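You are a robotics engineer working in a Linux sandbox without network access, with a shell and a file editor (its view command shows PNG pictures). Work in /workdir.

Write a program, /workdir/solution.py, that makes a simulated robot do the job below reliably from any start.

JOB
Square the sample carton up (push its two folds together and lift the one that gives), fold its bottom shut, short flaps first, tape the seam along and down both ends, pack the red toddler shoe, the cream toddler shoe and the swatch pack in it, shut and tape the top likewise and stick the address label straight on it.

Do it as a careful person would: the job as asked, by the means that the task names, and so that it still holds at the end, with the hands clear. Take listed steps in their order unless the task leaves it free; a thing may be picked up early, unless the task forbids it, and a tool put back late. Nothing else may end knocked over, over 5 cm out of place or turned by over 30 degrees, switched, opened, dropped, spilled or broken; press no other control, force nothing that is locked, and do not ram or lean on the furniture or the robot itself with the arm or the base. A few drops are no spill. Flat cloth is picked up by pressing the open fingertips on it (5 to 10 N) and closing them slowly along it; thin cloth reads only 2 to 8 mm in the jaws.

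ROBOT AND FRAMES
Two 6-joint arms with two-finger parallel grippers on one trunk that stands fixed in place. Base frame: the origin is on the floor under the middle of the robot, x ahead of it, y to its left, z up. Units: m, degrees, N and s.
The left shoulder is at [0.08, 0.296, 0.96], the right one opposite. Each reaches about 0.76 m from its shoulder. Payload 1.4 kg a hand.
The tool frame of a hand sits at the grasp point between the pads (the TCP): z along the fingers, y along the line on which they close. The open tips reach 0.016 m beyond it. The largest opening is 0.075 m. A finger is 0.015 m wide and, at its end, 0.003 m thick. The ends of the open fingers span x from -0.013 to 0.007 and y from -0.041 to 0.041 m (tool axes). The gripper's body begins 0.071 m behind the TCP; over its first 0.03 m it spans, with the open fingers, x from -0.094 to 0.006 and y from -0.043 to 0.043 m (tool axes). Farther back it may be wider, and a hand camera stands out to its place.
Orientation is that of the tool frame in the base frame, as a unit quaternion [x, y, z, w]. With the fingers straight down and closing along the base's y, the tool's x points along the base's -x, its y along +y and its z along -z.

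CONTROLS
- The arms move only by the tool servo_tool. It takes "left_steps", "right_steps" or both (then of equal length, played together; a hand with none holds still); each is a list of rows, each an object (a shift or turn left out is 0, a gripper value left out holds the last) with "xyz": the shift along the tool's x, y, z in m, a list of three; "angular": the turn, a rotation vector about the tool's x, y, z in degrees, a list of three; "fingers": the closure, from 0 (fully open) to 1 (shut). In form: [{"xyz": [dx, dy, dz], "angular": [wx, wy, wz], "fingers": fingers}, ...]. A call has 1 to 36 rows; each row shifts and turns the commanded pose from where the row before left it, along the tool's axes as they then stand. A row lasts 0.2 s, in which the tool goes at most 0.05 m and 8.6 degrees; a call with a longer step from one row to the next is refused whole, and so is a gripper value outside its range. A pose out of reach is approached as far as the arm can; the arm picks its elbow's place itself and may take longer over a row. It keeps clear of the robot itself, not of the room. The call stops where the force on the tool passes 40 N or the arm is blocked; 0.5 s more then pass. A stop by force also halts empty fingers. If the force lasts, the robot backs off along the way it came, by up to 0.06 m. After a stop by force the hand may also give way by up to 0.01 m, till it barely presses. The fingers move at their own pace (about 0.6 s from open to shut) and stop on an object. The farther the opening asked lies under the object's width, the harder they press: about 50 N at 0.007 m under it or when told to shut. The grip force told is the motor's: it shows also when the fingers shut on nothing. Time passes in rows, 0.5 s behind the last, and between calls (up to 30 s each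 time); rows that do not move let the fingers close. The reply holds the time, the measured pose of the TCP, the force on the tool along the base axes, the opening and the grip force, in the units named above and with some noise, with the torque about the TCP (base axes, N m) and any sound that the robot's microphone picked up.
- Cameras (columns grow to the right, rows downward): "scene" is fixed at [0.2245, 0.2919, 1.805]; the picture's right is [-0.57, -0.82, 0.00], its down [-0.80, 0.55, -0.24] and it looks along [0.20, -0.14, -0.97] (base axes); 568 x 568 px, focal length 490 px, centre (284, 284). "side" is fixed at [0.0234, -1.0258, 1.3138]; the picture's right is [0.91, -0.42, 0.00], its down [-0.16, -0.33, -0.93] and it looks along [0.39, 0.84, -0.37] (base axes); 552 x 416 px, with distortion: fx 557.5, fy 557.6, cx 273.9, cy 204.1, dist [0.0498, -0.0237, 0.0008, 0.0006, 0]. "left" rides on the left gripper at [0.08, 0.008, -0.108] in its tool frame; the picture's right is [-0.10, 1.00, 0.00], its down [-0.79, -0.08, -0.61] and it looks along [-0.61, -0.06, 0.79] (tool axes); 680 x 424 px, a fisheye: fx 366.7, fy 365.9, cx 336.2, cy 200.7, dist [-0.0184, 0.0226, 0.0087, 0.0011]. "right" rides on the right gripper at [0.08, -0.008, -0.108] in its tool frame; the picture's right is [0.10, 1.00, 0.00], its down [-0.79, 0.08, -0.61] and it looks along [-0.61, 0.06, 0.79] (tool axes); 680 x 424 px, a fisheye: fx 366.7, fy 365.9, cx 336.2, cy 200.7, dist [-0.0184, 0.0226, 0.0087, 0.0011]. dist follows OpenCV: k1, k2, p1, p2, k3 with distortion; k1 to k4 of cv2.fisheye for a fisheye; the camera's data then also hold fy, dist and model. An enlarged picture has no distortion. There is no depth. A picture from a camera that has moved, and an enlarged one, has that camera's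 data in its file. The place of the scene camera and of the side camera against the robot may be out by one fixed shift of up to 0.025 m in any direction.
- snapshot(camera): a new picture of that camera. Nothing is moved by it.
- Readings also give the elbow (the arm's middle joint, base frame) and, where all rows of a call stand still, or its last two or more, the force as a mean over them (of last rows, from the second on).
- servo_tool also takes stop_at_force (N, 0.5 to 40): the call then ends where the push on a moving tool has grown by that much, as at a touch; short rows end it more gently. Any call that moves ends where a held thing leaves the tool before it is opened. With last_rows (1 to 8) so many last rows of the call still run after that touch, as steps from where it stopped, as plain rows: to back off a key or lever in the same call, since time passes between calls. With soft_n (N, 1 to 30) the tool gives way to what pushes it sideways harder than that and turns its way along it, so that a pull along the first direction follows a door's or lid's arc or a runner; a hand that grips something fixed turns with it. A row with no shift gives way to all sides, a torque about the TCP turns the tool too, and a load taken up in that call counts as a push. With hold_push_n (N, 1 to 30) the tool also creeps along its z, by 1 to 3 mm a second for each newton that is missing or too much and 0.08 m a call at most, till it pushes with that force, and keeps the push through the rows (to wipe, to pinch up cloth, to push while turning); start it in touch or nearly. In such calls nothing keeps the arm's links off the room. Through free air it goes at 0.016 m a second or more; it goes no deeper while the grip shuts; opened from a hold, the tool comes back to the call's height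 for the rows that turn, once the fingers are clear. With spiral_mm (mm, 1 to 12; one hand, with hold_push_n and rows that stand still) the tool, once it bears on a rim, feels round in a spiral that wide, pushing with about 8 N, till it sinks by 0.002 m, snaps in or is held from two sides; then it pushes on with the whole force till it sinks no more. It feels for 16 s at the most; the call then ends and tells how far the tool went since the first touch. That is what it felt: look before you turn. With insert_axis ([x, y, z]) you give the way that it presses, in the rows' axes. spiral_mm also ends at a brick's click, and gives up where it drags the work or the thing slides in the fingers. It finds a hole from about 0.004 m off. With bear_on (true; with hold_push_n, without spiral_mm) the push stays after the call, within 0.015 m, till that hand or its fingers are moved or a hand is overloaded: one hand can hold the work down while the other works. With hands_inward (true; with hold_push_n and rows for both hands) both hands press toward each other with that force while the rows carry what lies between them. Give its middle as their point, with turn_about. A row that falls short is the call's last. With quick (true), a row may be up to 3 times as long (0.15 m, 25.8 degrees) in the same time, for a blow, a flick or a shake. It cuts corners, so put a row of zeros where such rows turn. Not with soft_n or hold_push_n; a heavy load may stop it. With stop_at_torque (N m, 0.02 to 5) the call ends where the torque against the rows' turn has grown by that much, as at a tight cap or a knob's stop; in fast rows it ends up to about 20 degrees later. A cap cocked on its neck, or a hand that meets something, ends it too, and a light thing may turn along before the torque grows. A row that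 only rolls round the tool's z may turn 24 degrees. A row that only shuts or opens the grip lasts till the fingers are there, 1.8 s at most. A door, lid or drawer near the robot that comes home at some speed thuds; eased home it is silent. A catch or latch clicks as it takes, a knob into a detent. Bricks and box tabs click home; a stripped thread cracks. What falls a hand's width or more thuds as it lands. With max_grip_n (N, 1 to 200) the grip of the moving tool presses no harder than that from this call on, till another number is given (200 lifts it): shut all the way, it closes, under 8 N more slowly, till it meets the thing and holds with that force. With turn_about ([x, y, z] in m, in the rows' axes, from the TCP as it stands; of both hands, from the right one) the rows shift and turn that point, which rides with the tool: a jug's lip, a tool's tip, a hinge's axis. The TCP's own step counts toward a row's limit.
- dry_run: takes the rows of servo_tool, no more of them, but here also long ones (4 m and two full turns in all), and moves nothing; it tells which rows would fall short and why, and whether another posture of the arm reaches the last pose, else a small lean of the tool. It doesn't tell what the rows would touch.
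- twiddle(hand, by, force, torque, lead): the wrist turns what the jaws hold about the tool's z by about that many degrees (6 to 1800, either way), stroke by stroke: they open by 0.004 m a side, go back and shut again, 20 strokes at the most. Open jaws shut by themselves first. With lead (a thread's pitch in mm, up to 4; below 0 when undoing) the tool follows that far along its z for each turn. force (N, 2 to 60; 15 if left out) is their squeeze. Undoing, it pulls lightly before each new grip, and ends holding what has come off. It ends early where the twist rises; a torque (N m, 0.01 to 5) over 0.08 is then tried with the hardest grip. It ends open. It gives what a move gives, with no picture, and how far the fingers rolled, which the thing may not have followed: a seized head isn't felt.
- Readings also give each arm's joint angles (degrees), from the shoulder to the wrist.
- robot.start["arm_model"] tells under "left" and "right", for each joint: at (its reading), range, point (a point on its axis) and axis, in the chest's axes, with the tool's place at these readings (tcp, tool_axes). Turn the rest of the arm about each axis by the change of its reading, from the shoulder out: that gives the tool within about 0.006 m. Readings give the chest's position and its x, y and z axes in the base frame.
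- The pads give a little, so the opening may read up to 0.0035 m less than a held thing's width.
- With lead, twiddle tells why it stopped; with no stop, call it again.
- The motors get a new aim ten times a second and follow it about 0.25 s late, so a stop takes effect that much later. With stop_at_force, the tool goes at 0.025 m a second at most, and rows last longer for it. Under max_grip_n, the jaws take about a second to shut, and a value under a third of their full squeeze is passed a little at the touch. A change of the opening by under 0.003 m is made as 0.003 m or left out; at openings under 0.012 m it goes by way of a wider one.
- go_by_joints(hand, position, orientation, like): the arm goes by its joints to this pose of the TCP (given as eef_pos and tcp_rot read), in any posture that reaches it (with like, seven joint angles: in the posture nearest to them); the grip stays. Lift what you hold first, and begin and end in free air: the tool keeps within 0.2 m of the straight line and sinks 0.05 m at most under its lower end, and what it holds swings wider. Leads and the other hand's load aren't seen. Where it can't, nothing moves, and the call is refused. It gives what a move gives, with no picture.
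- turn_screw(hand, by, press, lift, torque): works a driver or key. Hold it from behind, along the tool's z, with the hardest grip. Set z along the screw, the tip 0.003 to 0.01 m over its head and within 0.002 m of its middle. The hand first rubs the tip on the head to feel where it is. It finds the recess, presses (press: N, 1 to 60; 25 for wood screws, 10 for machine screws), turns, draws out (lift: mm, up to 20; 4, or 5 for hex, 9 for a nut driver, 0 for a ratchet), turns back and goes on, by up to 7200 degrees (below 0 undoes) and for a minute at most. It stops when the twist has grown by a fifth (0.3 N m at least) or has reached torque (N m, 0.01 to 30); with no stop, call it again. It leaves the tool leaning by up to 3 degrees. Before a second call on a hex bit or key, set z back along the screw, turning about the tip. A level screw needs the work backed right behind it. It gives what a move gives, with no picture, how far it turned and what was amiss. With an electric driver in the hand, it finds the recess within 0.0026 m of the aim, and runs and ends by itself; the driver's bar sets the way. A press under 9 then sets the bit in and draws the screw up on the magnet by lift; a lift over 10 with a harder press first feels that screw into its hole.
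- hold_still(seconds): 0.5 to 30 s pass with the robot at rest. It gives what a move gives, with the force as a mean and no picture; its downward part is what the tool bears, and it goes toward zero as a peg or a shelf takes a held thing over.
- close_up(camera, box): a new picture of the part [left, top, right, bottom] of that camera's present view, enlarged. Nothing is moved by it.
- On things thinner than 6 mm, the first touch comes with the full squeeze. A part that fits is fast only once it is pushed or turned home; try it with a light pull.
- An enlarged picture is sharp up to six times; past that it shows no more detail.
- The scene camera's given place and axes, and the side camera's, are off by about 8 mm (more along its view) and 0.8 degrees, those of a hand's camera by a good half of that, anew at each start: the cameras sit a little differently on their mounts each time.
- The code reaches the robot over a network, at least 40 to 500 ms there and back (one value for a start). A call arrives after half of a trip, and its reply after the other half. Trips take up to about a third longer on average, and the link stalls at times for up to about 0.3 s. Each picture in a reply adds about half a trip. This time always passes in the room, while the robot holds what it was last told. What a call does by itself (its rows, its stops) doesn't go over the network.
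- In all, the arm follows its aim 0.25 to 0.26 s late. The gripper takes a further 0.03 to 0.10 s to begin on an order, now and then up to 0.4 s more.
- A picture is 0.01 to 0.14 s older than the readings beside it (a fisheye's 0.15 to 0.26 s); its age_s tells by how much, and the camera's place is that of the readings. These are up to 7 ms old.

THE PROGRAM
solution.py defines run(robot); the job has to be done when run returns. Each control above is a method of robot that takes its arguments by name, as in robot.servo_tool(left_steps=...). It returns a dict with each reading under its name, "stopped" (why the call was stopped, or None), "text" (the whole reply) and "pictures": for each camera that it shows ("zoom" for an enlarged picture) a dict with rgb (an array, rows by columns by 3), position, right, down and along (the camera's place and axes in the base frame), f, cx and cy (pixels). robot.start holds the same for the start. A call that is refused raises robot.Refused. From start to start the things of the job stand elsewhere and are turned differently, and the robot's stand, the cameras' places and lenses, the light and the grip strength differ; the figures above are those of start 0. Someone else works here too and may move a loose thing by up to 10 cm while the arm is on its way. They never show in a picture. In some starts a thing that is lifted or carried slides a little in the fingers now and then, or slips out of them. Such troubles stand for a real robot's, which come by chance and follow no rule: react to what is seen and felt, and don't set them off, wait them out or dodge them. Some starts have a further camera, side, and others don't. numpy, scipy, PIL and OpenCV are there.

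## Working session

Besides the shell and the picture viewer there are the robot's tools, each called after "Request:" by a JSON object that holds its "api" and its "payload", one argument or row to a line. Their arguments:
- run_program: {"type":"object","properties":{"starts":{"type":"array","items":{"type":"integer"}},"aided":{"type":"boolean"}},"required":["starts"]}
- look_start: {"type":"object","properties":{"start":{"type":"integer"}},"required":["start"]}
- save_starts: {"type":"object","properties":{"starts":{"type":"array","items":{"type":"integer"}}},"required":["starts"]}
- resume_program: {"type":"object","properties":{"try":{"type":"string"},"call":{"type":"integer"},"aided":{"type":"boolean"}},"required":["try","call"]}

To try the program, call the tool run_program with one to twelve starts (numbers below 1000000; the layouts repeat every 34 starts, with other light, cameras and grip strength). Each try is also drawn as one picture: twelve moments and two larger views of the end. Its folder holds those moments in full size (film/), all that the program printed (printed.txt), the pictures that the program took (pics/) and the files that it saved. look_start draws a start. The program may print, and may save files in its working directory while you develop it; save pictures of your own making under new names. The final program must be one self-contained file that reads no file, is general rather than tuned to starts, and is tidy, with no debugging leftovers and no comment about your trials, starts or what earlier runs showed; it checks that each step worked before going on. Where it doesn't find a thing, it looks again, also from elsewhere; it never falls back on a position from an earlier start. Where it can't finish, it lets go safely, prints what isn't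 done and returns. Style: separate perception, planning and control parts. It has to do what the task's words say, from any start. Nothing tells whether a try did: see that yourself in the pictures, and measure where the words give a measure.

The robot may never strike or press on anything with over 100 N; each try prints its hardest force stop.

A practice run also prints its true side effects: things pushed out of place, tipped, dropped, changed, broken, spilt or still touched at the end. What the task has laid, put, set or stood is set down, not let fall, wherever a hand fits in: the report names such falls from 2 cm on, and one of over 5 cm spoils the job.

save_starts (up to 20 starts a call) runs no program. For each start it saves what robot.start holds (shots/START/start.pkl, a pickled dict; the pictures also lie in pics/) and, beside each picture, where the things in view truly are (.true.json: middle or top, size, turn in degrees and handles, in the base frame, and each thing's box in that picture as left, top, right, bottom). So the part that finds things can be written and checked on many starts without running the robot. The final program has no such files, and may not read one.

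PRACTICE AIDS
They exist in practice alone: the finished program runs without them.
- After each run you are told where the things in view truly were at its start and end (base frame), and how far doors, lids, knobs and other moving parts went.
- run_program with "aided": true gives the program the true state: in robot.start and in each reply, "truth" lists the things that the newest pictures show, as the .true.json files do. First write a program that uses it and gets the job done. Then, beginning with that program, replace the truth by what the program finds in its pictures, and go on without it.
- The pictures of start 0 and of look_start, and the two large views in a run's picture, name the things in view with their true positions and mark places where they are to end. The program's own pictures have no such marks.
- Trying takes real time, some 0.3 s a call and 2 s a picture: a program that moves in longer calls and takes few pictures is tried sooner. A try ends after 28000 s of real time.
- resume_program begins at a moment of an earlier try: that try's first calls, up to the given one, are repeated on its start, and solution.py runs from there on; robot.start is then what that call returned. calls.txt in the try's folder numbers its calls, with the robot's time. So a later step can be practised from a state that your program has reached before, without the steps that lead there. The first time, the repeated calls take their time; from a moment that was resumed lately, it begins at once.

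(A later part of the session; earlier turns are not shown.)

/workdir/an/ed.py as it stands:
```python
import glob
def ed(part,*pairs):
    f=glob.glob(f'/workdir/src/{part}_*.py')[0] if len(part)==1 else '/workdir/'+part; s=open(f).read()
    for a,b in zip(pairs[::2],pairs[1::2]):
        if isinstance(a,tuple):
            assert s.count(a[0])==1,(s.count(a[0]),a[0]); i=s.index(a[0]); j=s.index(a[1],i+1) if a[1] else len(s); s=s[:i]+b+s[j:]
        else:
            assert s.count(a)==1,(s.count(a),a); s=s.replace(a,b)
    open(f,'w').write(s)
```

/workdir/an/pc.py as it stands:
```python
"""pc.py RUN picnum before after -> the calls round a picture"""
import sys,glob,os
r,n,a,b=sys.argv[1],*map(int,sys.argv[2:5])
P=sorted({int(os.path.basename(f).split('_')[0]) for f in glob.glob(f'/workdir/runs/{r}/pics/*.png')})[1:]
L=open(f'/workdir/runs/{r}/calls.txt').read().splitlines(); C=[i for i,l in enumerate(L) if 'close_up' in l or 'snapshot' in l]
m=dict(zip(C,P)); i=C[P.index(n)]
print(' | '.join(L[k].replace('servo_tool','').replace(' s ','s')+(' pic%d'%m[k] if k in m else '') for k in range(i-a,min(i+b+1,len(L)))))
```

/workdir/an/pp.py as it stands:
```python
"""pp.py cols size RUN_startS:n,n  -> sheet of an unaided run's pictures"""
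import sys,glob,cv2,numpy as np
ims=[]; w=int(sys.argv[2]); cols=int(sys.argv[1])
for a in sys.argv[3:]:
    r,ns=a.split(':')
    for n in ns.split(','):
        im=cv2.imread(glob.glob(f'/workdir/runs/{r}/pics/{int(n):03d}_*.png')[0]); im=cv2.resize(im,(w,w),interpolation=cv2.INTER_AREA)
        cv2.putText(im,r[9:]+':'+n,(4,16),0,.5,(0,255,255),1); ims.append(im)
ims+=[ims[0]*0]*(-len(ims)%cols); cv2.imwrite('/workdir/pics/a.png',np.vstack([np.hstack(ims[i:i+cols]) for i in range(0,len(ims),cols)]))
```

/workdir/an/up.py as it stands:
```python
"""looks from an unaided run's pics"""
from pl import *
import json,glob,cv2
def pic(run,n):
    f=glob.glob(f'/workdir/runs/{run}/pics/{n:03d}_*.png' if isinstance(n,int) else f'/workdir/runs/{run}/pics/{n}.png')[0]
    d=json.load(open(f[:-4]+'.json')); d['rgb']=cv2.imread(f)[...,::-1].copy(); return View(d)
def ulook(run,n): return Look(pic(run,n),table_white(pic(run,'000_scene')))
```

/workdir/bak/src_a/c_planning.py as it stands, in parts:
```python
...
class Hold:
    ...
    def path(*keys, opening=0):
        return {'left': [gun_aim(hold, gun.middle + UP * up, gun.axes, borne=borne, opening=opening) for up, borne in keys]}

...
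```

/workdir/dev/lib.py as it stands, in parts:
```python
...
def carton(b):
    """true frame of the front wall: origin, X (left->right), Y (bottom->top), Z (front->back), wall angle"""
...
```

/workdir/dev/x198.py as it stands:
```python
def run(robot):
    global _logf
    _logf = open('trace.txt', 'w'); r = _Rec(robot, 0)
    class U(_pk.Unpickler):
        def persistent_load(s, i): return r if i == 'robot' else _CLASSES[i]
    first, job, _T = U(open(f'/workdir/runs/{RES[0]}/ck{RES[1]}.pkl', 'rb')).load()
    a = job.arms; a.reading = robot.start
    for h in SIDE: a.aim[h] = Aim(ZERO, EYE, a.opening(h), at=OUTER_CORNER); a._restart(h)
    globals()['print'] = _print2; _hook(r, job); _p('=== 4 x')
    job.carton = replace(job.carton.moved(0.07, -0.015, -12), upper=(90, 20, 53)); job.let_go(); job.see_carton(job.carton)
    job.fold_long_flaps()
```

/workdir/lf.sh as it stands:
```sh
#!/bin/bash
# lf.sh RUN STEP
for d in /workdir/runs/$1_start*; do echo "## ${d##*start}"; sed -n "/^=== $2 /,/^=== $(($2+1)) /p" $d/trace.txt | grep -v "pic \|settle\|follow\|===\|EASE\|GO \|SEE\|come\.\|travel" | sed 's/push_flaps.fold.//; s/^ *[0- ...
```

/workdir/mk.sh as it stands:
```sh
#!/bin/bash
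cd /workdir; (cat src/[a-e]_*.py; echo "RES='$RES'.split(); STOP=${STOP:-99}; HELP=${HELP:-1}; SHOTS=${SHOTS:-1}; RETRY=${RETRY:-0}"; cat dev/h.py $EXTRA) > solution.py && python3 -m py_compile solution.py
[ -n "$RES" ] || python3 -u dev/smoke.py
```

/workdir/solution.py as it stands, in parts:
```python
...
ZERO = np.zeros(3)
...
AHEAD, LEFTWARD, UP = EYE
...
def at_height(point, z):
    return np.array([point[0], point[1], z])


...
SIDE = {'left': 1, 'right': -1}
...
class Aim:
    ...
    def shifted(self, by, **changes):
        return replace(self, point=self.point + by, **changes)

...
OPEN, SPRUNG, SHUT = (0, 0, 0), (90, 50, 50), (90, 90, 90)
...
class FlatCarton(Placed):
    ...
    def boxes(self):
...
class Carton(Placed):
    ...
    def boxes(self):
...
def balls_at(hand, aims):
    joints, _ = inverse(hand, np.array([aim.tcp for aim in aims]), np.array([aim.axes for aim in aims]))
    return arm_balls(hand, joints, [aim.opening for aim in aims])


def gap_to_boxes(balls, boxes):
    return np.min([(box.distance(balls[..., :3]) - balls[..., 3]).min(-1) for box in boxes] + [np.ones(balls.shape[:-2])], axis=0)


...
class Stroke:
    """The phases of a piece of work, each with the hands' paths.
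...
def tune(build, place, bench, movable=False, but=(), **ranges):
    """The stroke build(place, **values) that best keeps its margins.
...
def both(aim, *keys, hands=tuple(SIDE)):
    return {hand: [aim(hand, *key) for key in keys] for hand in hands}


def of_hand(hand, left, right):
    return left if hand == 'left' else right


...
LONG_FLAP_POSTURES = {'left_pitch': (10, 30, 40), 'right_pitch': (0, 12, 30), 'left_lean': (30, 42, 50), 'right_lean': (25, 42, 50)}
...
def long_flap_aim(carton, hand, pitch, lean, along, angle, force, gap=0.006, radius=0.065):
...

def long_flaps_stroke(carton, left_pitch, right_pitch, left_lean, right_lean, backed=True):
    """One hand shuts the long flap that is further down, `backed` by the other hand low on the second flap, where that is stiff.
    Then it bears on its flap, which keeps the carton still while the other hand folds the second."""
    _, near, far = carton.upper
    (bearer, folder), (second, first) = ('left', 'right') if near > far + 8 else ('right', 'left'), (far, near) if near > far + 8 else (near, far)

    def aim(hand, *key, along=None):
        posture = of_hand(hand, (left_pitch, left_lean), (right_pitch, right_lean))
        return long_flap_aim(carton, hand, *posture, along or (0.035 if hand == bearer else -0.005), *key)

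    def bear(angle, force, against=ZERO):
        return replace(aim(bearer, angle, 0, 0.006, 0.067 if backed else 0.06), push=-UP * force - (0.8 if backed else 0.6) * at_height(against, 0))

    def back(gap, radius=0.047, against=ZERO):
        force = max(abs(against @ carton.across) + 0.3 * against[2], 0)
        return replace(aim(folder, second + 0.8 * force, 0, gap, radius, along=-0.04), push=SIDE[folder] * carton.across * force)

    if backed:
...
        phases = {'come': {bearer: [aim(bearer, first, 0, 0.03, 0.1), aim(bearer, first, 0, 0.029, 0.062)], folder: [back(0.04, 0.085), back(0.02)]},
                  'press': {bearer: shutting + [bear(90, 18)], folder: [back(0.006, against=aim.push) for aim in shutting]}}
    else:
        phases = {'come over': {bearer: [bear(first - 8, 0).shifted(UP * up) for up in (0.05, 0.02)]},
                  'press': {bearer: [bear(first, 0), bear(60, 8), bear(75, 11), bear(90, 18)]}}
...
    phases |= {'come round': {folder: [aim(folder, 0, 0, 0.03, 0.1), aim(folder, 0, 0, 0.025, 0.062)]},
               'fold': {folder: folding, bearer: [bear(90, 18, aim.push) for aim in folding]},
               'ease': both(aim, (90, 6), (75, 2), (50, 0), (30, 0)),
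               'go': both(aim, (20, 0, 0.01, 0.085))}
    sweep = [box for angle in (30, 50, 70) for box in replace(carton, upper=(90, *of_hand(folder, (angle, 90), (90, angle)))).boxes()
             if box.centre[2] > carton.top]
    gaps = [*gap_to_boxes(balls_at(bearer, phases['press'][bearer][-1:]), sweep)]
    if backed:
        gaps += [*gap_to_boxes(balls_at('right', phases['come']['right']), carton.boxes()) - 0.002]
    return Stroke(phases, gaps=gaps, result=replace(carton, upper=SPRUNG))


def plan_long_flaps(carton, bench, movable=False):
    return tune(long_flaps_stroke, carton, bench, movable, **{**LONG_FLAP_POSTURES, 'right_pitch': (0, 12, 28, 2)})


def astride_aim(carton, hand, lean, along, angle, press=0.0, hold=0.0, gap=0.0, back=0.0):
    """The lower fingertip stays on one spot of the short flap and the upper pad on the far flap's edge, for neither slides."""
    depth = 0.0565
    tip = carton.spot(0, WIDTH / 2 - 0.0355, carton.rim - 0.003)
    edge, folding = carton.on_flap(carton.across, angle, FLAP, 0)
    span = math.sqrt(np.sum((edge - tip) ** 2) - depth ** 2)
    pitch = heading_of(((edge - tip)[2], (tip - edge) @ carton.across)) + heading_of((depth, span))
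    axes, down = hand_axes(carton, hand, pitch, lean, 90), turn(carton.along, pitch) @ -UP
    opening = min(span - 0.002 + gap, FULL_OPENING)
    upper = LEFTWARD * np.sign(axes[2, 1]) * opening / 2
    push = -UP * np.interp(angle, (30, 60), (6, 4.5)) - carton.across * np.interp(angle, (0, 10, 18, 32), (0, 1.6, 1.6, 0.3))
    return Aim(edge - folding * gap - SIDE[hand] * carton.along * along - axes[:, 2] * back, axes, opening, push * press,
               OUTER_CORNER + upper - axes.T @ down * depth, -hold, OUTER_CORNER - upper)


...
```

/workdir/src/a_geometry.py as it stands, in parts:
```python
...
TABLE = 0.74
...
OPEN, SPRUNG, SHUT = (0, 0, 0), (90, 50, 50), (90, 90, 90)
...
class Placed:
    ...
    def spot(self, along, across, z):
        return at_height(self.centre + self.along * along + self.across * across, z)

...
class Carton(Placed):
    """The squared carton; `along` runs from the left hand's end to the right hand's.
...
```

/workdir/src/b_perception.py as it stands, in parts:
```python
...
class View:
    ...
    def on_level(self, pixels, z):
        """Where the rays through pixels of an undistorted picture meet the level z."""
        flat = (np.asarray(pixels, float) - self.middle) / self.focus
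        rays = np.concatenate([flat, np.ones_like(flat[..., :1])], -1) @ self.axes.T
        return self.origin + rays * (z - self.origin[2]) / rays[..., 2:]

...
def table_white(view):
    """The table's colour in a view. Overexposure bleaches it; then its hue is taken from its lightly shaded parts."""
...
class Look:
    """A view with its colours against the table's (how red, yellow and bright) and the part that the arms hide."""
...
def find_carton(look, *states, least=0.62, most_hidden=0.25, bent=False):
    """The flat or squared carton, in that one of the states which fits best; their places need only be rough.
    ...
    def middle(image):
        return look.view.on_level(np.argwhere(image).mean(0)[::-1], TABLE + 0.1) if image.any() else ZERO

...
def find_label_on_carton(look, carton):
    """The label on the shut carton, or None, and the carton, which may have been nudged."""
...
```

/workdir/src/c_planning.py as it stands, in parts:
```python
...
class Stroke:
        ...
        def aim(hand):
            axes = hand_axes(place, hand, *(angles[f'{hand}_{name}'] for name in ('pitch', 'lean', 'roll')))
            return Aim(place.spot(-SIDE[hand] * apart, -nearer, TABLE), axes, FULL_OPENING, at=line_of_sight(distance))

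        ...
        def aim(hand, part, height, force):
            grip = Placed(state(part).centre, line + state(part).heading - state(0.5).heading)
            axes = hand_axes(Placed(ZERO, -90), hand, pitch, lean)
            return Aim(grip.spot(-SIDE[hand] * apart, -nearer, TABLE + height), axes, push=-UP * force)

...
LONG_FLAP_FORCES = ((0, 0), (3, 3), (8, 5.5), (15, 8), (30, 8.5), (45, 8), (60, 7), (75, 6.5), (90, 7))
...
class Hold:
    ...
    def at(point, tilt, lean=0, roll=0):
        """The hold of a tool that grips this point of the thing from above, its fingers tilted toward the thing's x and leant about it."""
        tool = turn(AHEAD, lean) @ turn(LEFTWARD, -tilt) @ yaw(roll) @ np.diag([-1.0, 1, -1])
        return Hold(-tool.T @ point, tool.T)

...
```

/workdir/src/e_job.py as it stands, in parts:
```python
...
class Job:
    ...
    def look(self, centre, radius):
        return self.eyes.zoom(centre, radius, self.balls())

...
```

```bash
cd /workdir; for d in runs/097_start* runs/094_start*; do sed -n '/^=== 13 /,/^=== 14 /p' $d/trace.txt | grep "FOLD" | sed 's/^ *[0-9]* *[0-9]*s push_flaps.fold.FOLD *//' | cut -c1-34; done | tr '\n' '|'; echo; cd an; python3 - <<'E'
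from ed import ed
ed('c','''    force = np.clip(0.17 * (angle - rest), 0, force) if rest else force
''','''    force *= np.interp(angle, (rest, 1.68 * rest), (0, 1)) if rest > 0 else 1
''','''    """The left hand works the near long flap and the right hand the far one."""''',
'''    """The left hand works the near long flap and the right hand the far one. A flap that has sprung back resists less up to where it was."""''',
'''    folding = [aim(folder, *key) for key in LONG_FLAP_FORCES]
''','''    more, radius = (1.15, 0.07) if backed and folder == 'left' else (1, 0.065)
    folding = [aim(folder, angle, force * more, 0.006, radius) for angle, force in LONG_FLAP_FORCES]
''')
E
cd ..; sed -n '/^def long_flap_aim/,/^def plan_spread/p' src/c_planning.py; RES="104_start198 86" EXTRA=dev/x198.py STOP=5 HELP=0 SHOTS=0 RETRY=1 ./mk.sh
```

```text
l[1 1 2]f7 r[-3 -1 5]f18 c[418 8 7|l[11 -4 3]f7 r[-11 0 1]f18 c[347 -|l[2 -3 -1]f7 r[-17 -4 2]f18 c[314 |l[-1 1 -2]f7 r[0 3 1]f18 c[303 -94|l[0 -1 1]f7 r[-7 0 7]f18 c[365 -42|l[16 3 -4]f7 r[-16 -1 3]f18 c[408 |l[2 -4 10]f7 r[-31 -7 4]f18 c[311 |r[-5 2 0]f7 l[7 -6 12]f18 c[306 -5|l[11 -3 0]f7 r[0 5 5]f18 c[374 -10|l[10 -3 3]f7 r[-5 1 5]f18 c[373 -5|l[0 -1 2]f7 r[-13 -2 4]f18 c[352 -|l[16 -2 1]f7 r[-7 -2 5]f18 c[353 -|l[9 -2 1]f7 r[-3 2 5]f18 c[425 21 |l[1 1 -1]f7 r[-14 -1 1]f18 c[308 -|l[-2 1 0]f7 r[-6 0 2]f18 c[356 -38|l[4 4 -1]f7 r[-10 5 4]f18 c[317 -7|l[16 1 1]f7 r[-12 0 5]f18 c[388 -2|
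def long_flap_aim(carton, hand, pitch, lean, along, angle, force, gap=0.006, radius=0.065):
    """The left hand works the near long flap and the right hand the far one. A flap that has sprung back resists less up to where it was."""
    point, folding = carton.on_flap(-SIDE[hand] * carton.across, angle, radius, gap)
    axes = hand_axes(carton, hand, pitch - angle / 12, lean, 90)
    rest = carton.upper[of_hand(hand, 1, 2)]
    force *= np.interp(angle, (rest, 1.68 * rest), (0, 1)) if rest > 0 else 1
    return Aim(point - SIDE[hand] * carton.along * along, axes, push=folding * force)


def plan_spread(carton, bench, bend, movable=False):
```

Request:
{"api": "resume_program", "payload": {
  "try": "104_start198",
  "call": 124,
  "aided": true
}}

```text
start 198: the program ran to its end; ended at 407 s after 22 calls; force stops 0; side effects: none; picture: runs/107_start198/film.png
truly, at the start (base frame, m): sample carton middle [0.499, 0.077, 0.742], turned -84.0 degrees; toddler shoe middle [0.365, 0.424, 0.762], turned -171.0 degrees; sample carton inside top [0.454, 0.072, 0.828], turned -84.0 degrees; toddler shoe middle [0.415, 0.541, 0.763], turned -136.0 degrees; swatch pack middle [0.571, 0.497, 0.752], turned -94.0 degrees; address label middle [0.352, -0.316, 0.815], turned -72.0 degrees; label feeder middle [0.377, -0.308, 0.777], turned -72.0 degrees; red tape gun middle [0.439, 0.264, 0.769], turned 16.0 degrees; sample carton left bottom flap middle [0.405, 0.102, 0.749], turned to 0.0 degrees (shut 90.0, open 0.0); sample carton right bottom flap middle [0.432, -0.137, 0.745], turned to -0.0 degrees (shut 90.0, open 0.0); sample carton back bottom flap middle [0.424, -0.103, 0.752], turned to 0.0 degrees (shut 90.0, open 0.0); sample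 carton front bottom flap middle [0.405, 0.066, 0.742], turned to 0.0 degrees (shut 90.0, open 0.0); sample carton left wall middle [0.495, 0.112, 0.749], turned to 2.0 degrees (shut 90.0, open 0.0); cream jar middle [0.353, -0.706, 0.763], turned -86.0 degrees; sample carton back wall middle [0.518, -0.092, 0.752], turned to 178.0 degrees (shut 90.0, open 0.0); sample carton left top flap middle [0.584, 0.122, 0.749], turned to 0.0 degrees (shut 90.0, open 0.0)
truly, at the end (base frame, m): sample carton middle [0.396, -0.049, 0.876], turned -94.0 degrees; toddler shoe middle [0.365, 0.424, 0.762], turned -171.0 degrees; sample carton inside top [0.482, -0.055, 0.921], turned -94.0 degrees; toddler shoe middle [0.415, 0.541, 0.763], turned -136.0 degrees; swatch pack middle [0.571, 0.497, 0.752], turned -94.0 degrees; address label middle [0.352, -0.316, 0.815], turned -72.0 degrees; label feeder middle [0.377, -0.308, 0.777], turned -72.0 degrees; cream jar middle [0.353, -0.706, 0.763], turned -86.0 degrees; red tape gun middle [0.439, 0.265, 0.769], turned 16.0 degrees; cream jar middle [0.359, -0.786, 0.763], turned -86.0 degrees; buffing brush middle [0.432, -0.736, 0.761], turned -82.0 degrees; sample carton right wall middle [0.474, -0.179, 0.876], turned to 87.8 degrees (shut 90.0, open 0.0)
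truly, parts that move: sample carton left bottom flap turns from 90 (shut) to 0 (open) degrees: 0 at the start, 0 to 94.7 on the way, 94.6 at the end; sample carton right bottom flap turns from 90 (shut) to 0 (open) degrees: -0 at the start, -0 to 100 on the way, 100 at the end; sample carton back bottom flap turns from 90 (shut) to 0 (open) degrees: 0 at the start, 0 to 90.5 on the way, 53.6 at the end; sample carton front bottom flap turns from 90 (shut) to 0 (open) degrees: 0 at the start, 0 to 90.4 on the way, 53.4 at the end; sample carton left wall turns from 90 (shut) to 0 (open) degrees: 2 at the start, 2 to 87.9 on the way, 87.8 at the end; sample carton back wall turns from 90 (shut) to 0 (open) degrees: 178 at the start, 92.1 to 178 on the way, 92.2 at the end; sample carton left top flap turns from 90 (shut) to 0 (open) degrees: 0 at the start, 0 to 0 on the way, 0 at the end; sample carton right wall turns from 90 (shut) to 0 (open) degrees: 87.7 at the start, 87.7 to 87.9 on the way, 87.8 at the end
```

```bash
cd /workdir && ls runs | tail -2; ./lf.sh $(ls runs | tail -1 | cut -c1-3) 4
```

```text
106_start198
107_start198
## 198
draw_back.let_go l[1 -2 -14] r[-15 -2 2] c[482 -57 876] h-93 w87 b:94,100,20,53 t:-,1,0,6 
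 PLAN strain 0.10
PRESS r[-10 2 4]f18 l[5 2 -2] c[485 -58 876] h-93 w87 b:94,100,22,90 t:-,1,-1,8 
FOLD l[0 1 -3]f8 r[-13 3 4]f18 c[489 -58 876] h-93 w87 b:94,100,90,90 t:-,1,-3,10 
```

```bash
cd /workdir/an && python3 - <<'E'
from ed import ed
ed('c',('def long_flaps_stroke','def astride_aim'),'''def long_flaps_stroke(carton, left_pitch, right_pitch, left_lean, right_lean, backed=True):
    """One hand shuts the long flap that is further down, `backed` by the other hand low on the second flap, where that is stiff.
    Then it bears on its flap, which keeps the carton still while the other hand folds the second."""
    rest = dict(zip(SIDE, carton.upper[1:]))
    bearer, folder = ('left', 'right') if rest['left'] > rest['right'] + 8 else ('right', 'left')
    first = rest[bearer]

    def aim(hand, *key, along=None):
        posture = of_hand(hand, (left_pitch, left_lean), (right_pitch, right_lean))
        return long_flap_aim(carton, hand, *posture, along or (0.035 if hand == bearer else -0.005), *key)

    def bear(angle, force, against=ZERO):
        return replace(aim(bearer, angle, 0, 0.006, 0.067 if backed else 0.06), push=-UP * force - 0.75 * at_height(against, 0))

    def back(gap, radius=0.047, against=ZERO):
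        force = max(abs(against @ carton.across) + 0.3 * against[2], 0)
        return replace(aim(folder, rest[folder] + 0.8 * force, 0, gap, radius, along=-0.04), push=SIDE[folder] * carton.across * force)

    if backed:
        shutting = [aim(bearer, *key, 0.006, 0.063) for key in [(first, 0)] + [key for key in LONG_FLAP_FORCES if key[0] > first]]
        phases = {'come': {bearer: [aim(bearer, first, 0, 0.03, 0.1), aim(bearer, first, 0, 0.029, 0.062)],
                           folder: [back(0.04, 0.085), back(0.02)]},
                  'press': {bearer: shutting + [bear(90, 18)], folder: [back(0.006, against=aim.push) for aim in shutting]}}
        gaps = gap_to_boxes(balls_at('right', phases['come']['right']), carton.boxes()) - 0.002
    else:
        phases = {'come over': {bearer: [bear(first - 8, 0).shifted(UP * up) for up in (0.05, 0.02)]},
                  'press': {bearer: [bear(first, 0), bear(60, 8), bear(75, 11), bear(90, 18)]}}
        gaps = ()
    effort, radius = of_hand(folder, (1.15, 0.069), (1, 0.065))
    folding = [aim(folder, angle, force * effort, 0.006, radius) for angle, force in LONG_FLAP_FORCES]
    phases.update({'come round': {folder: [aim(folder, 0, 0, 0.03, 0.1), aim(folder, 0, 0, 0.025, 0.062)]},
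                   'fold': {folder: folding, bearer: [bear(90, 18, aim.push) for aim in folding]},
                   'ease': both(aim, (90, 6), (75, 2), (50, 0), (30, 0)),
                   'go': both(aim, (20, 0, 0.01, 0.085))})
    sweep = [box for angle in (30, 50, 70) for box in replace(carton, upper=(90, *of_hand(folder, (angle, 90), (90, angle)))).boxes()
             if box.centre[2] > carton.top]
    return Stroke(phases, gaps=[*gaps, *gap_to_boxes(balls_at(bearer, [bear(90, 0)]), sweep)], result=replace(carton, upper=SPRUNG))


def plan_long_flaps(carton, bench, movable=False):
    """For short flaps that stay down."""
    return tune(long_flaps_stroke, carton, bench, movable, **{**LONG_FLAP_POSTURES, 'right_pitch': (0, 12, 28, 2)})


''')
E
cd ..; cat src/[a-e]_*.py > solution.py; python3 an/lint.py; cd an; python3 lab2.py 098 | tail -15 | cut -c1-200; sed -n 1,4p legs.py; cd ..; cp -r src bak/src_c23a; HELP=0 SHOTS=0 RETRY=1 ./mk.sh | tail -1
```

```text
Counter({130: 72, 140: 13, 150: 1}) 2952
098 206 570 0.4 (11,-39) | 581 1.8 (5,-38) | 588 1.7 (5,-38) | 590 1.8 (5,-38) h -119
098 207 597 2.9 (-5,-31) | 600 2.4 (-1,-38) | 613 1.3 (-3,-39) | 621 1.8 (-3,-39) | 623 1.6 (-3,-39) h -126
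098 209 570 3.6 (4,-36) | 573 0.8 (-1,-36) | 584 -0.6 (-2,-41) | 592 -1.1 (-10,-48) | 594 -0.4 (-3,-41) | 596 -0.5 (-2,-41) h -115
098 210 568 3.6 (-6,-32) | 571 0.9 (-10,-39) | 582 0.1 (-13,-42) | 589 -0.3 (-13,-42) | 592 0.1 (-13,-42) | 594 -0.1 (-13,-42) h -126
098 211 589 -0.6 (9,-35) | 602 -0.6 (8,-36) | 611 -0.5 (8,-36) | 613 -0.6 (8,-36) h -118
098 212 552 1.1 (-15,-41) | 564 1.3 (-10,-51) | 573 1.0 (-9,-51) | 575 1.3 (-10,-51) | 577 1.3 (-10,-51) h -92
098 213 624 0.9 (-19,-43) | 627 -1.8 (-26,-41) | 639 -0.6 (-24,-42) | 647 -1.5 (-25,-43) | 649 -0.7 (-25,-43) | 651 -0.6 (-25,-43) h -93
098 215 685 5.5 (12,-32) | 688 0.2 (-2,-39) | 700 -5.6 (-5,-44) | 708 -5.6 (-5,-44) | 710 -5.5 (-5,-44) h -107
098 216 570 -1.1 (7,-38) | 581 1.3 (2,-37) | 589 1.2 (2,-37) | 591 1.2 (2,-37) h -125
098 217 644 0.5 (6,-30) | 647 0.3 (0,-38) | 659 -0.0 (-2,-40) | 668 0.2 (-2,-40) | 670 0.1 (-2,-40) h -110
"""legs.py RUN starts.. -> for unaided runs: rectified top and camera-facing end wall of the shut carton after each strip"""
from up import *
import sys,os
from multiprocessing import Pool
smoke ok
```

```bash
cd /workdir && python3 an/pp.py 3 480 098_start215:685,688,700; python3 an/pc.py 098_start215 700 14 0; sed -n '/^def label_on/,/^def plan_press_label/p' src/c_planning.py; cd an; for r in 086 093; do python3 lab2.py $r | awk -F'|' '{print $(NF)}' | awk '{printf "%s ", $2}'; done
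```

```text
627 1853.3s | 628 1856.7s | 629 1857.1sclose_up pic688 | 630 1859.1s | 631 1867.2s | 632 1872.4s | 633 1874.0s | 634 1875.4s | 635 1877.0s | 636 1879.5s | 637 1880.8s | 638 1885.8s | 639 1888.2s | 640 1895.5s | 641 1895.8sclose_up pic700
def label_on(carton, along, across=-0.039, turned=0.0):
    return Label(carton.spot(along, across, carton.top + 0.002), carton.heading + turned)


def press_aim(label, hand, pitch, lean, opening, along, up, force=0):
    return Aim(label.spot(along, 0, label.centre[2] + up), hand_axes(label, hand, pitch, lean, 90), opening, -UP * force, OUTER_CORNER)


def plan_label(carton, bench, bite, movable=False):
    """The right hand pinches `bite` of the label's free end and lays it along the near flap; the left one pins it there.
    A label that is pinched askew twists as it is let go. The result tells where to lay it on a carton so that it ends straight."""
    label = bench.things['label']

    def build(carton, flip, skew, dip, last_dip, along, pitch, lean):
        lay = partial(label_on, along=along, turned=np.clip(9 * cos_sin(2 * skew)[1] ** 3, -5, 5))
        laid = lay(carton)
        pin = partial(press_aim, laid, 'left', pitch, lean, 0.0, -0.005)

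        def pinch(label, dip, back, up, opening=0.0, force=0):
            c, s = cos_sin(dip)
            way = yaw(skew) @ -label.along
            point = label.spot(label.HALF[0] - bite + 0.006 * abs(cos_sin(skew)[1]), 0.026 * cos_sin(skew)[1], label.centre[2] + up)
            return Aim(point - way * back, tool_axes(way * c - UP * s, y=UP * flip), opening, -UP * force, PINCH)

        phases = {'reach': {'right': [pinch(label, dip, 0.028, 0.05, 0.03), pinch(label, dip, 0.03, 0, 0.03)]},
                  'grasp': {'right': [pinch(label, dip, 0, 0, 0.03)]},
                  'lift': {'right': [pinch(label, dip, 0, up).shifted(label.along * out)
                                     for up, out in ((0.015, 0.01), (0.04, 0.025), (0.11, 0.02))]},
                  'over': {'right': [pinch(laid, dip, 0, 0.1)]},
                  'lay': {'right': [pinch(laid, dip, 0, 0.085), pinch(laid, dip, 0, 0.045), pinch(laid, last_dip, 0, 0.022)]},
                  'touch': {'right': [pinch(laid, last_dip, 0, 0.01), pinch(laid, last_dip, 0, 0.005, force=1.5)]},
                  'near': {'left': [pin(0.06), pin(0.025)]},
                  'pin': {'left': [pin(0), pin(0, 6)]},
                  'go': {'right': [pinch(laid, last_dip, back, up, 0.011) for back, up in ((0, 0.008), (0.035, 0.008), (0.09, 0.05))]},
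                  'unpin': {'left': [pin(0), pin(0.04)]}}
        return Stroke(phases, carton.boxes() + label.boxes()[1:], 6, result=lay)

    return cheapest(tune(partial(build, flip=flip), carton, bench, movable, ['label'], skew=skews, dip=(8, 15, 42, 2), last_dip=(20, 30, 42),
                         along=(-0.01, 0, 0.045), pitch=(0, 10, 30), lean=(15, 35, 45))
                    for flip, skews in ((1, (-90, 0, 40)), (1, (-100, -70, -30)), (-1, (-40, 60, 100))))


def plan_press_label(carton, bench, spot, movable=False):
-2.5 -3.0 -0.7 -0.3 -0.9 -4.1 0.5 2.1 -1.8 1.6 1.5 -0.4 -4.6 -1.4 0.7 -1.7 -0.6 -2.5 -5.0 -0.9 -2.2 
```

View /workdir/pics/a.png

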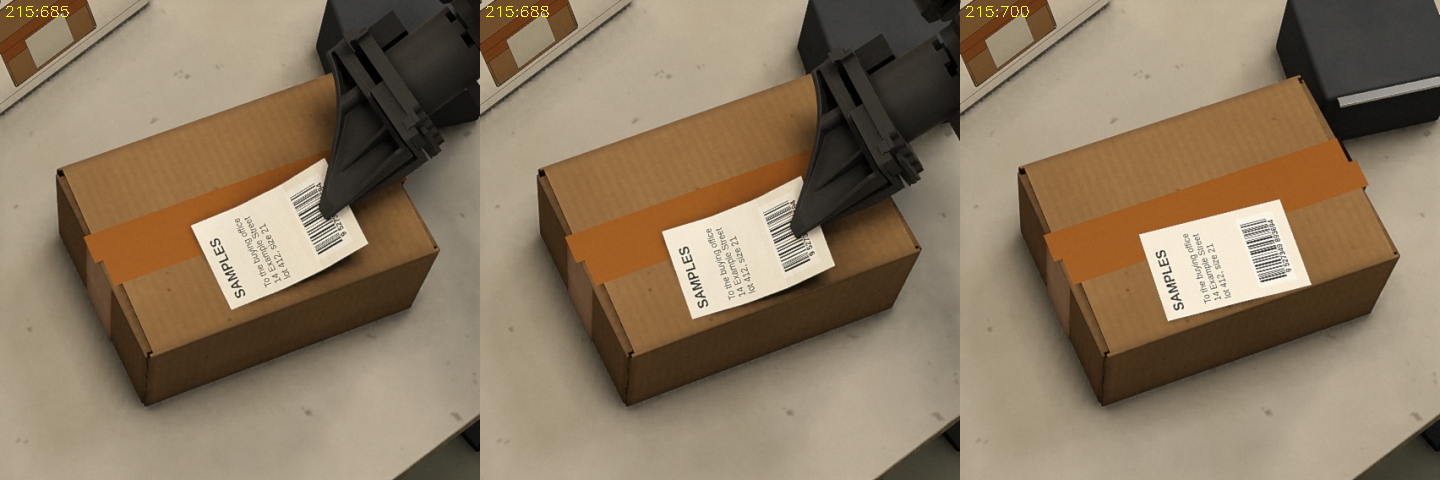

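```bash
cd /workdir && sed -n '/^def find_label_on_carton/,/^def is_background/p' src/b_perception.py; sed -n '/    def patches/,/    def fit/p' src/b_perception.py; cat an/lab2.py; sed -n '/^class Label/,/^class /p' src/a_geometry.py | head -16; sed -n '/    def on_level/,/    def /p' src/b_perception.py
```

```text
def find_label_on_carton(look, carton):
    """The label on the shut carton, or None, and the carton, which may have been nudged."""
    x, agreement = look.fit(filled(look.clean(look.brown, 0.002, 0.005)), lambda x: nudged(carton, x).boxes(), 3)
    carton = nudged(carton, x) if agreement > 0.55 else carton
    height = carton.top - TABLE
    top = look.view.silhouette([carton.block((-LENGTH / 2, LENGTH / 2), (-WIDTH / 2 - BOARD, WIDTH / 2 + BOARD), height, height)])
    mask = look.clean(look.clean(top & (look.red + look.yellow < 0.18) & (look.bright > 0.5), gaps=0.004), 0.004)
    for _, place, *_ in look.patches(mask, carton.top + 0.002, 0.003):
        label = Label(place.centre, carton.heading)
        x, agreement = look.fit(mask, lambda x: nudged(label, x).sheet(), 3)
        if agreement > 0.55:
            return nudged(label, x), carton
    return None, carton


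def is_background(views):
    def patches(self, mask, z, least=0.0):
        """Each connected part of a mask, with the rectangle that it covers on the level z: (part, place, length, width)."""
        for part in blobs(mask):
            contour = max(cv2.findContours(part.astype(np.uint8), cv2.RETR_EXTERNAL, cv2.CHAIN_APPROX_NONE)[0], key=len)
            points = self.view.on_level(contour[:, 0], z)[:, :2].astype(np.float32)
            if cv2.contourArea(points) < least:
                return
            centre, size, angle = cv2.minAreaRect(points * 1000)
            place = Placed(np.array([centre[0] / 1000, centre[1] / 1000, z]), angle + 90 * (size[1] > size[0]))
            yield part, place, max(size) / 1000, min(size) / 1000

    def clean(self, mask, specks=0.0, gaps=0.0):
        """A mask without specks and gaps up to these radii."""
        if specks:
            mask = morph(mask, cv2.MORPH_OPEN, specks / self.pixel)
        return morph(mask, cv2.MORPH_CLOSE, gaps / self.pixel) if gaps else mask

    def at(self, image, points):
        return sample(image.astype(float), self.view.project(np.array(points)))

    def fit(self, mask, model, count, reach=0.012):
"""label angle against the carton in the last pictures of unaided runs"""
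from up import *
import sys,os
from multiprocessing import Pool
def one(run):
    if 'labelled' not in open(f'/workdir/runs/{run}/printed.txt').read(): return None
    white=table_white(pic(run,'000_scene')); N=[int(os.path.basename(f).split('_')[0]) for f in glob.glob(f'/workdir/runs/{run}/pics/*_zoom.png')]
    k=None; out=[]
    for n in sorted(N)[::-1][:12]:
        v=pic(run,n); look=Look(v,white)
        if k is None:
            s=Carton(ZERO,-105,SHUT,SHUT); k=find_carton(look,replace(s,centre=at_height(v.on_level(np.array(v.rgb.shape[1::-1])/2,s.middle[2]),TABLE)))
            if not k: return None
        if np.linalg.norm((v.on_level(np.array(v.rgb.shape[1::-1])/2,k.middle[2])-k.centre)[:2])>.12: break
        l,k=find_label_on_carton(look,k)
        out.append((n,None if not l else (l.heading-k.heading,*((l.centre-k.centre)@k.axes)[:2]*1000,k.heading)))
    return out[::-1]
if __name__=='__main__':
    R=[os.path.basename(d) for r in sys.argv[1:] for d in sorted(glob.glob(f'/workdir/runs/{r}_start*'))]
    for r,o in zip(R,Pool(2).map(one,R)):
        if o: print(r[:3],r[9:],' | '.join('%d %.1f (%.0f,%.0f)'%(n,*x[:3]) for n,x in o if x), 'h %.0f'%o[-1][1][3] if o[-1][1] else '')
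class Label(Placed):
    """The label; `along` points to the end that stands out of its feeder."""
    HALF, GRIPPED, SQUEEZE = (0.057, 0.038), (-0.001, 0.002), 200
    FEEDER_HEIGHT = 0.075

    def sheet(self):
        return [Box(self.centre, self.axes, (*self.HALF, 0.0002))]

    def boxes(self):
        return self.sheet() + [self.block((-0.086, 0.034), (-0.06, 0.06), 0, self.FEEDER_HEIGHT)]

    def on_level(self, pixels, z):
        """Where the rays through pixels of an undistorted picture meet the level z."""
        flat = (np.asarray(pixels, float) - self.middle) / self.focus
        rays = np.concatenate([flat, np.ones_like(flat[..., :1])], -1) @ self.axes.T
        return self.origin + rays * (z - self.origin[2]) / rays[..., 2:]

    def pixel_size(self, point):
```

```bash
cd /workdir/an && cat > lab3.py <<'E'
from up import *
import sys,os,pickle
from multiprocessing import Pool
def one(run):
    if 'labelled' not in open(f'/workdir/runs/{run}/printed.txt').read() and 'done' not in open(f'/workdir/runs/{run}/printed.txt').read(): return None
    white=table_white(pic(run,'000_scene')); N=[int(os.path.basename(f).split('_')[0]) for f in glob.glob(f'/workdir/runs/{run}/pics/*_zoom.png')]
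    k=None; out=[]
    for n in sorted(N)[::-1][:12]:
        v=pic(run,n); look=Look(v,white)
        if k is None:
            s=Carton(ZERO,-105,SHUT,SHUT); k=find_carton(look,replace(s,centre=at_height(v.on_level(np.array(v.rgb.shape[1::-1])/2,s.middle[2]),TABLE)))
            if not k: return None
        if np.linalg.norm((v.on_level(np.array(v.rgb.shape[1::-1])/2,k.middle[2])-k.centre)[:2])>.12: break
        l,k=find_label_on_carton(look,k)
        if not l: continue
        held=np.max([np.mean(look.at(look.dark,[l.spot(a+d,b,k.top) for d in (-.004,0,.004)])) for a in (.05,.058) for b in np.linspace(-.04,.04,17)])>.9
        out.append((n,l.heading-k.heading,(l.centre-k.centre)@k.axes,held,(v.origin-l.centre)@k.axes,(k.centre,k.heading)))
        if held: return run,out[0],out[-1]
if __name__=='__main__':
    R=[os.path.basename(d) for r in ('078','083','086','093','094','097','098') for d in sorted(glob.glob(f'/workdir/runs/{r}_start*'))]
    O=[o for o in Pool(2).map(one,R) if o]; pickle.dump(O,open('lab3.pkl','wb'))
    for r,f,h in sorted(O,key=lambda o:o[2][4][1]/o[2][4][2]): print(r[9:],'v%.2f,%.2f laid %.1f d %.1f dy %.0f'%(h[4][1]/h[4][2],h[4][0]/h[4][2],h[1],f[1]-h[1],(f[2]-h[2])[1]*1000),end=' | ')
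E
time python3 lab3.py
```

```text
157 v-0.47,-0.25 laid 4.5 d -6.7 dy 4 | 182 v-0.44,-0.39 laid 1.2 d -5.7 dy -8 | 215 v-0.43,-0.33 laid 0.2 d -5.7 dy -5 | 162 v-0.43,-0.13 laid -3.3 d 0.8 dy 1 | 168 v-0.43,-0.03 laid -2.3 d 0.4 dy 1 | 198 v-0.42,-0.22 laid -4.0 d 0.1 dy 1 | 212 v-0.42,-0.13 laid 1.0 d 0.3 dy 0 | 200 v-0.42,-0.22 laid -1.2 d 0.0 dy -0 | 186 v-0.39,-0.19 laid 1.3 d -0.6 dy 1 | 192 v-0.39,-0.38 laid 4.4 d -5.4 dy -3 | 166 v-0.38,-0.18 laid -3.1 d 0.1 dy 0 | 175 v-0.38,-0.20 laid -4.3 d 0.1 dy 0 | 170 v-0.38,-0.22 laid -4.2 d 0.5 dy 0 | 167 v-0.36,-0.20 laid -4.6 d -0.1 dy 0 | 163 v-0.36,-0.35 laid 2.8 d -5.3 dy -7 | 152 v-0.35,-0.25 laid 0.3 d -0.1 dy 0 | 190 v-0.35,-0.10 laid -5.4 d 0.4 dy -0 | 204 v-0.34,-0.34 laid -5.3 d -0.1 dy 0 | 164 v-0.33,0.18 laid -3.5 d 0.4 dy -3 | 169 v-0.33,-0.10 laid -0.3 d -0.5 dy 0 | 155 v-0.33,-0.12 laid -4.9 d 0.1 dy 0 | 196 v-0.31,-0.07 laid -0.6 d 0.5 dy 0 | 213 v-0.31,-0.11 laid -1.5 d 0.9 dy 0 | 193 v-0.31,-0.37 laid 1.9 d -4.1 dy -0 | 189 v-0.31,-0.26 laid -2.5 d -0.0 dy 0 | 194 v-0.30,-0.19 laid -4.3 d -0.1 dy 0 | 150 v-0.29,-0.08 laid -1.2 d -0.2 dy 0 | 202 v-0.29,-0.08 laid -2.4 d 0.2 dy 0 | 195 v-0.29,-0.09 laid -2.3 d 0.3 dy 1 | 154 v-0.26,0.06 laid -2.5 d 0.4 dy 1 | 179 v-0.25,-0.08 laid 1.3 d 0.3 dy 0 | 203 v-0.25,-0.11 laid -0.9 d 0.2 dy 0 | 178 v-0.24,-0.06 laid -2.3 d 0.5 dy -0 | 180 v-0.23,-0.08 laid 1.0 d 0.5 dy 0 | 210 v-0.20,-0.08 laid -0.3 d 0.2 dy -0 | 197 v-0.20,-0.00 laid -0.1 d 0.2 dy 0 | 201 v-0.18,-0.09 laid -1.8 d 0.1 dy 0 | 153 v-0.18,0.05 laid 0.3 d -2.0 dy -2 | 187 v-0.18,-0.02 laid -1.9 d 0.2 dy 1 | 165 v-0.17,0.02 laid -0.4 d -0.4 dy 17 | 148 v-0.16,0.09 laid 0.6 d -0.5 dy -2 | 188 v-0.16,-0.01 laid -0.7 d 0.1 dy 0 | 209 v-0.15,0.04 laid -1.1 d 0.6 dy 7 | 184 v-0.15,-0.09 laid -1.8 d 0.4 dy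 0 | 174 v-0.14,-0.14 laid -1.1 d 0.2 dy -0 | 161 v-0.12,-0.11 laid -2.5 d -0.0 dy -0 | 172 v-0.10,0.16 laid -1.8 d 1.1 dy 5 | 207 v-0.07,0.20 laid 2.4 d -0.8 dy -1 | 217 v-0.07,0.14 laid 0.3 d -0.2 dy -2 | 181 v-0.05,-0.14 laid 0.2 d -0.6 dy -0 | 211 v-0.04,0.23 laid -0.6 d 0.1 dy -1 | 156 v-0.04,-0.29 laid -10.1 d 6.3 dy 3 | 176 v-0.00,-0.31 laid -0.5 d 1.1 dy -3 | 199 v0.03,-0.08 laid 0.8 d 0.1 dy -0 | 206 v0.05,-0.51 laid 0.4 d 1.3 dy 1 | 205 v0.07,-0.29 laid 5.9 d 0.6 dy 1 | 159 v0.09,-0.25 laid 1.2 d 0.2 dy 0 | 158 v0.13,-0.25 laid 0.8 d 0.2 dy 0 | 171 v0.18,-0.00 laid 2.0 d 2.3 dy 0 | 177 v0.19,-0.00 laid 0.5 d 1.7 dy 1 | 216 v0.19,-0.16 laid 1.2 d -0.0 dy 0 | 
real	0m35.442s
user	1m5.168s
sys	0m1.269s
```

```bash
cd /workdir/an && python3 - <<'E'
from ed import ed
ed('an/lab3.py','''        if held: return run,out[0],out[-1]
''','''    out=out[::-1]; i=next((i for i in range(len(out)-1) if out[i+1][0]-out[i][0]>5),None)
    if i is not None and out[i+1][0]-out[i][0]>8 and len(out)-i>2: return run,out[-1],out[i]
''',("    for r,f,h in sorted(O",''),'''    X=np.array([(h[4][1]/h[4][2],h[4][0]/h[4][2],h[1],f[1]-h[1],f[1],(f[2]-h[2])[1]*1000) for r,f,h in O]); X=X[X[:,0].argsort()]
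    for k,S in (('square',X[abs(X[:,2])<2]),('skew',X[abs(X[:,2])>=2])): print(k,' '.join('%.2f:%s%.1f'%(x[0],'' if k=='square' else '(%.0f)'%x[2],x[3]) for x in S))
    S=X[abs(X[:,2])<2]; A=np.c_[S[:,:2],np.ones(len(S))]
    for c in (3,5): w=np.linalg.lstsq(A,S[:,c],rcond=None)[0]; print(w,S[:,c].std(),(A@w-S[:,c]).std())
    print('final',np.polyfit(X[:,0],X[:,4],1),X[:,4].std(),len(X))
''')
E
python3 lab3.py
```

```text
square -0.47:-2.9 -0.44:-5.7 -0.44:-2.2 -0.43:-5.7 -0.43:-2.4 -0.43:0.2 -0.42:-3.1 -0.42:0.0 -0.38:-4.2 -0.38:-4.6 -0.36:-5.1 -0.34:-5.5 -0.33:0.1 -0.32:-3.5 -0.31:1.2 -0.31:-4.1 -0.31:-2.7 -0.30:-4.1 -0.30:-2.1 -0.29:-1.7 -0.29:-2.9 -0.26:-2.8 -0.25:-1.0 -0.24:-0.8 -0.24:-1.7 -0.20:-1.0 -0.19:-1.5 -0.18:-1.8 -0.18:-2.0 -0.18:-1.7 -0.17:-0.8 -0.17:-1.2 -0.16:-0.5 -0.15:-2.0 -0.15:-1.3 -0.10:1.1 -0.07:-0.2 -0.05:-0.6 -0.04:0.1 -0.00:1.1 0.03:0.1 0.05:1.3 0.07:4.9 0.09:0.5 0.18:2.3 0.19:1.7 0.19:2.2
skew -0.39:(3)-2.3 -0.39:(4)-5.4 -0.39:(-2)-0.7 -0.36:(3)-5.3 -0.36:(3)-2.6 -0.36:(-5)-0.1 -0.33:(-4)0.4 -0.32:(3)-3.3 -0.25:(4)-2.2 -0.23:(4)-2.5 -0.20:(2)-2.0 -0.12:(-2)-0.0 -0.07:(2)-0.8 -0.04:(-10)6.3 0.13:(6)-5.4
[9.078  1.6633 0.6906] 2.2652535961786198 1.5014353853189908
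[ 8.1023 -0.5195 -0.7258] 2.9296806322492492 2.5546834142965893
final [8.585  0.7327] 2.2917778409269185 62
```

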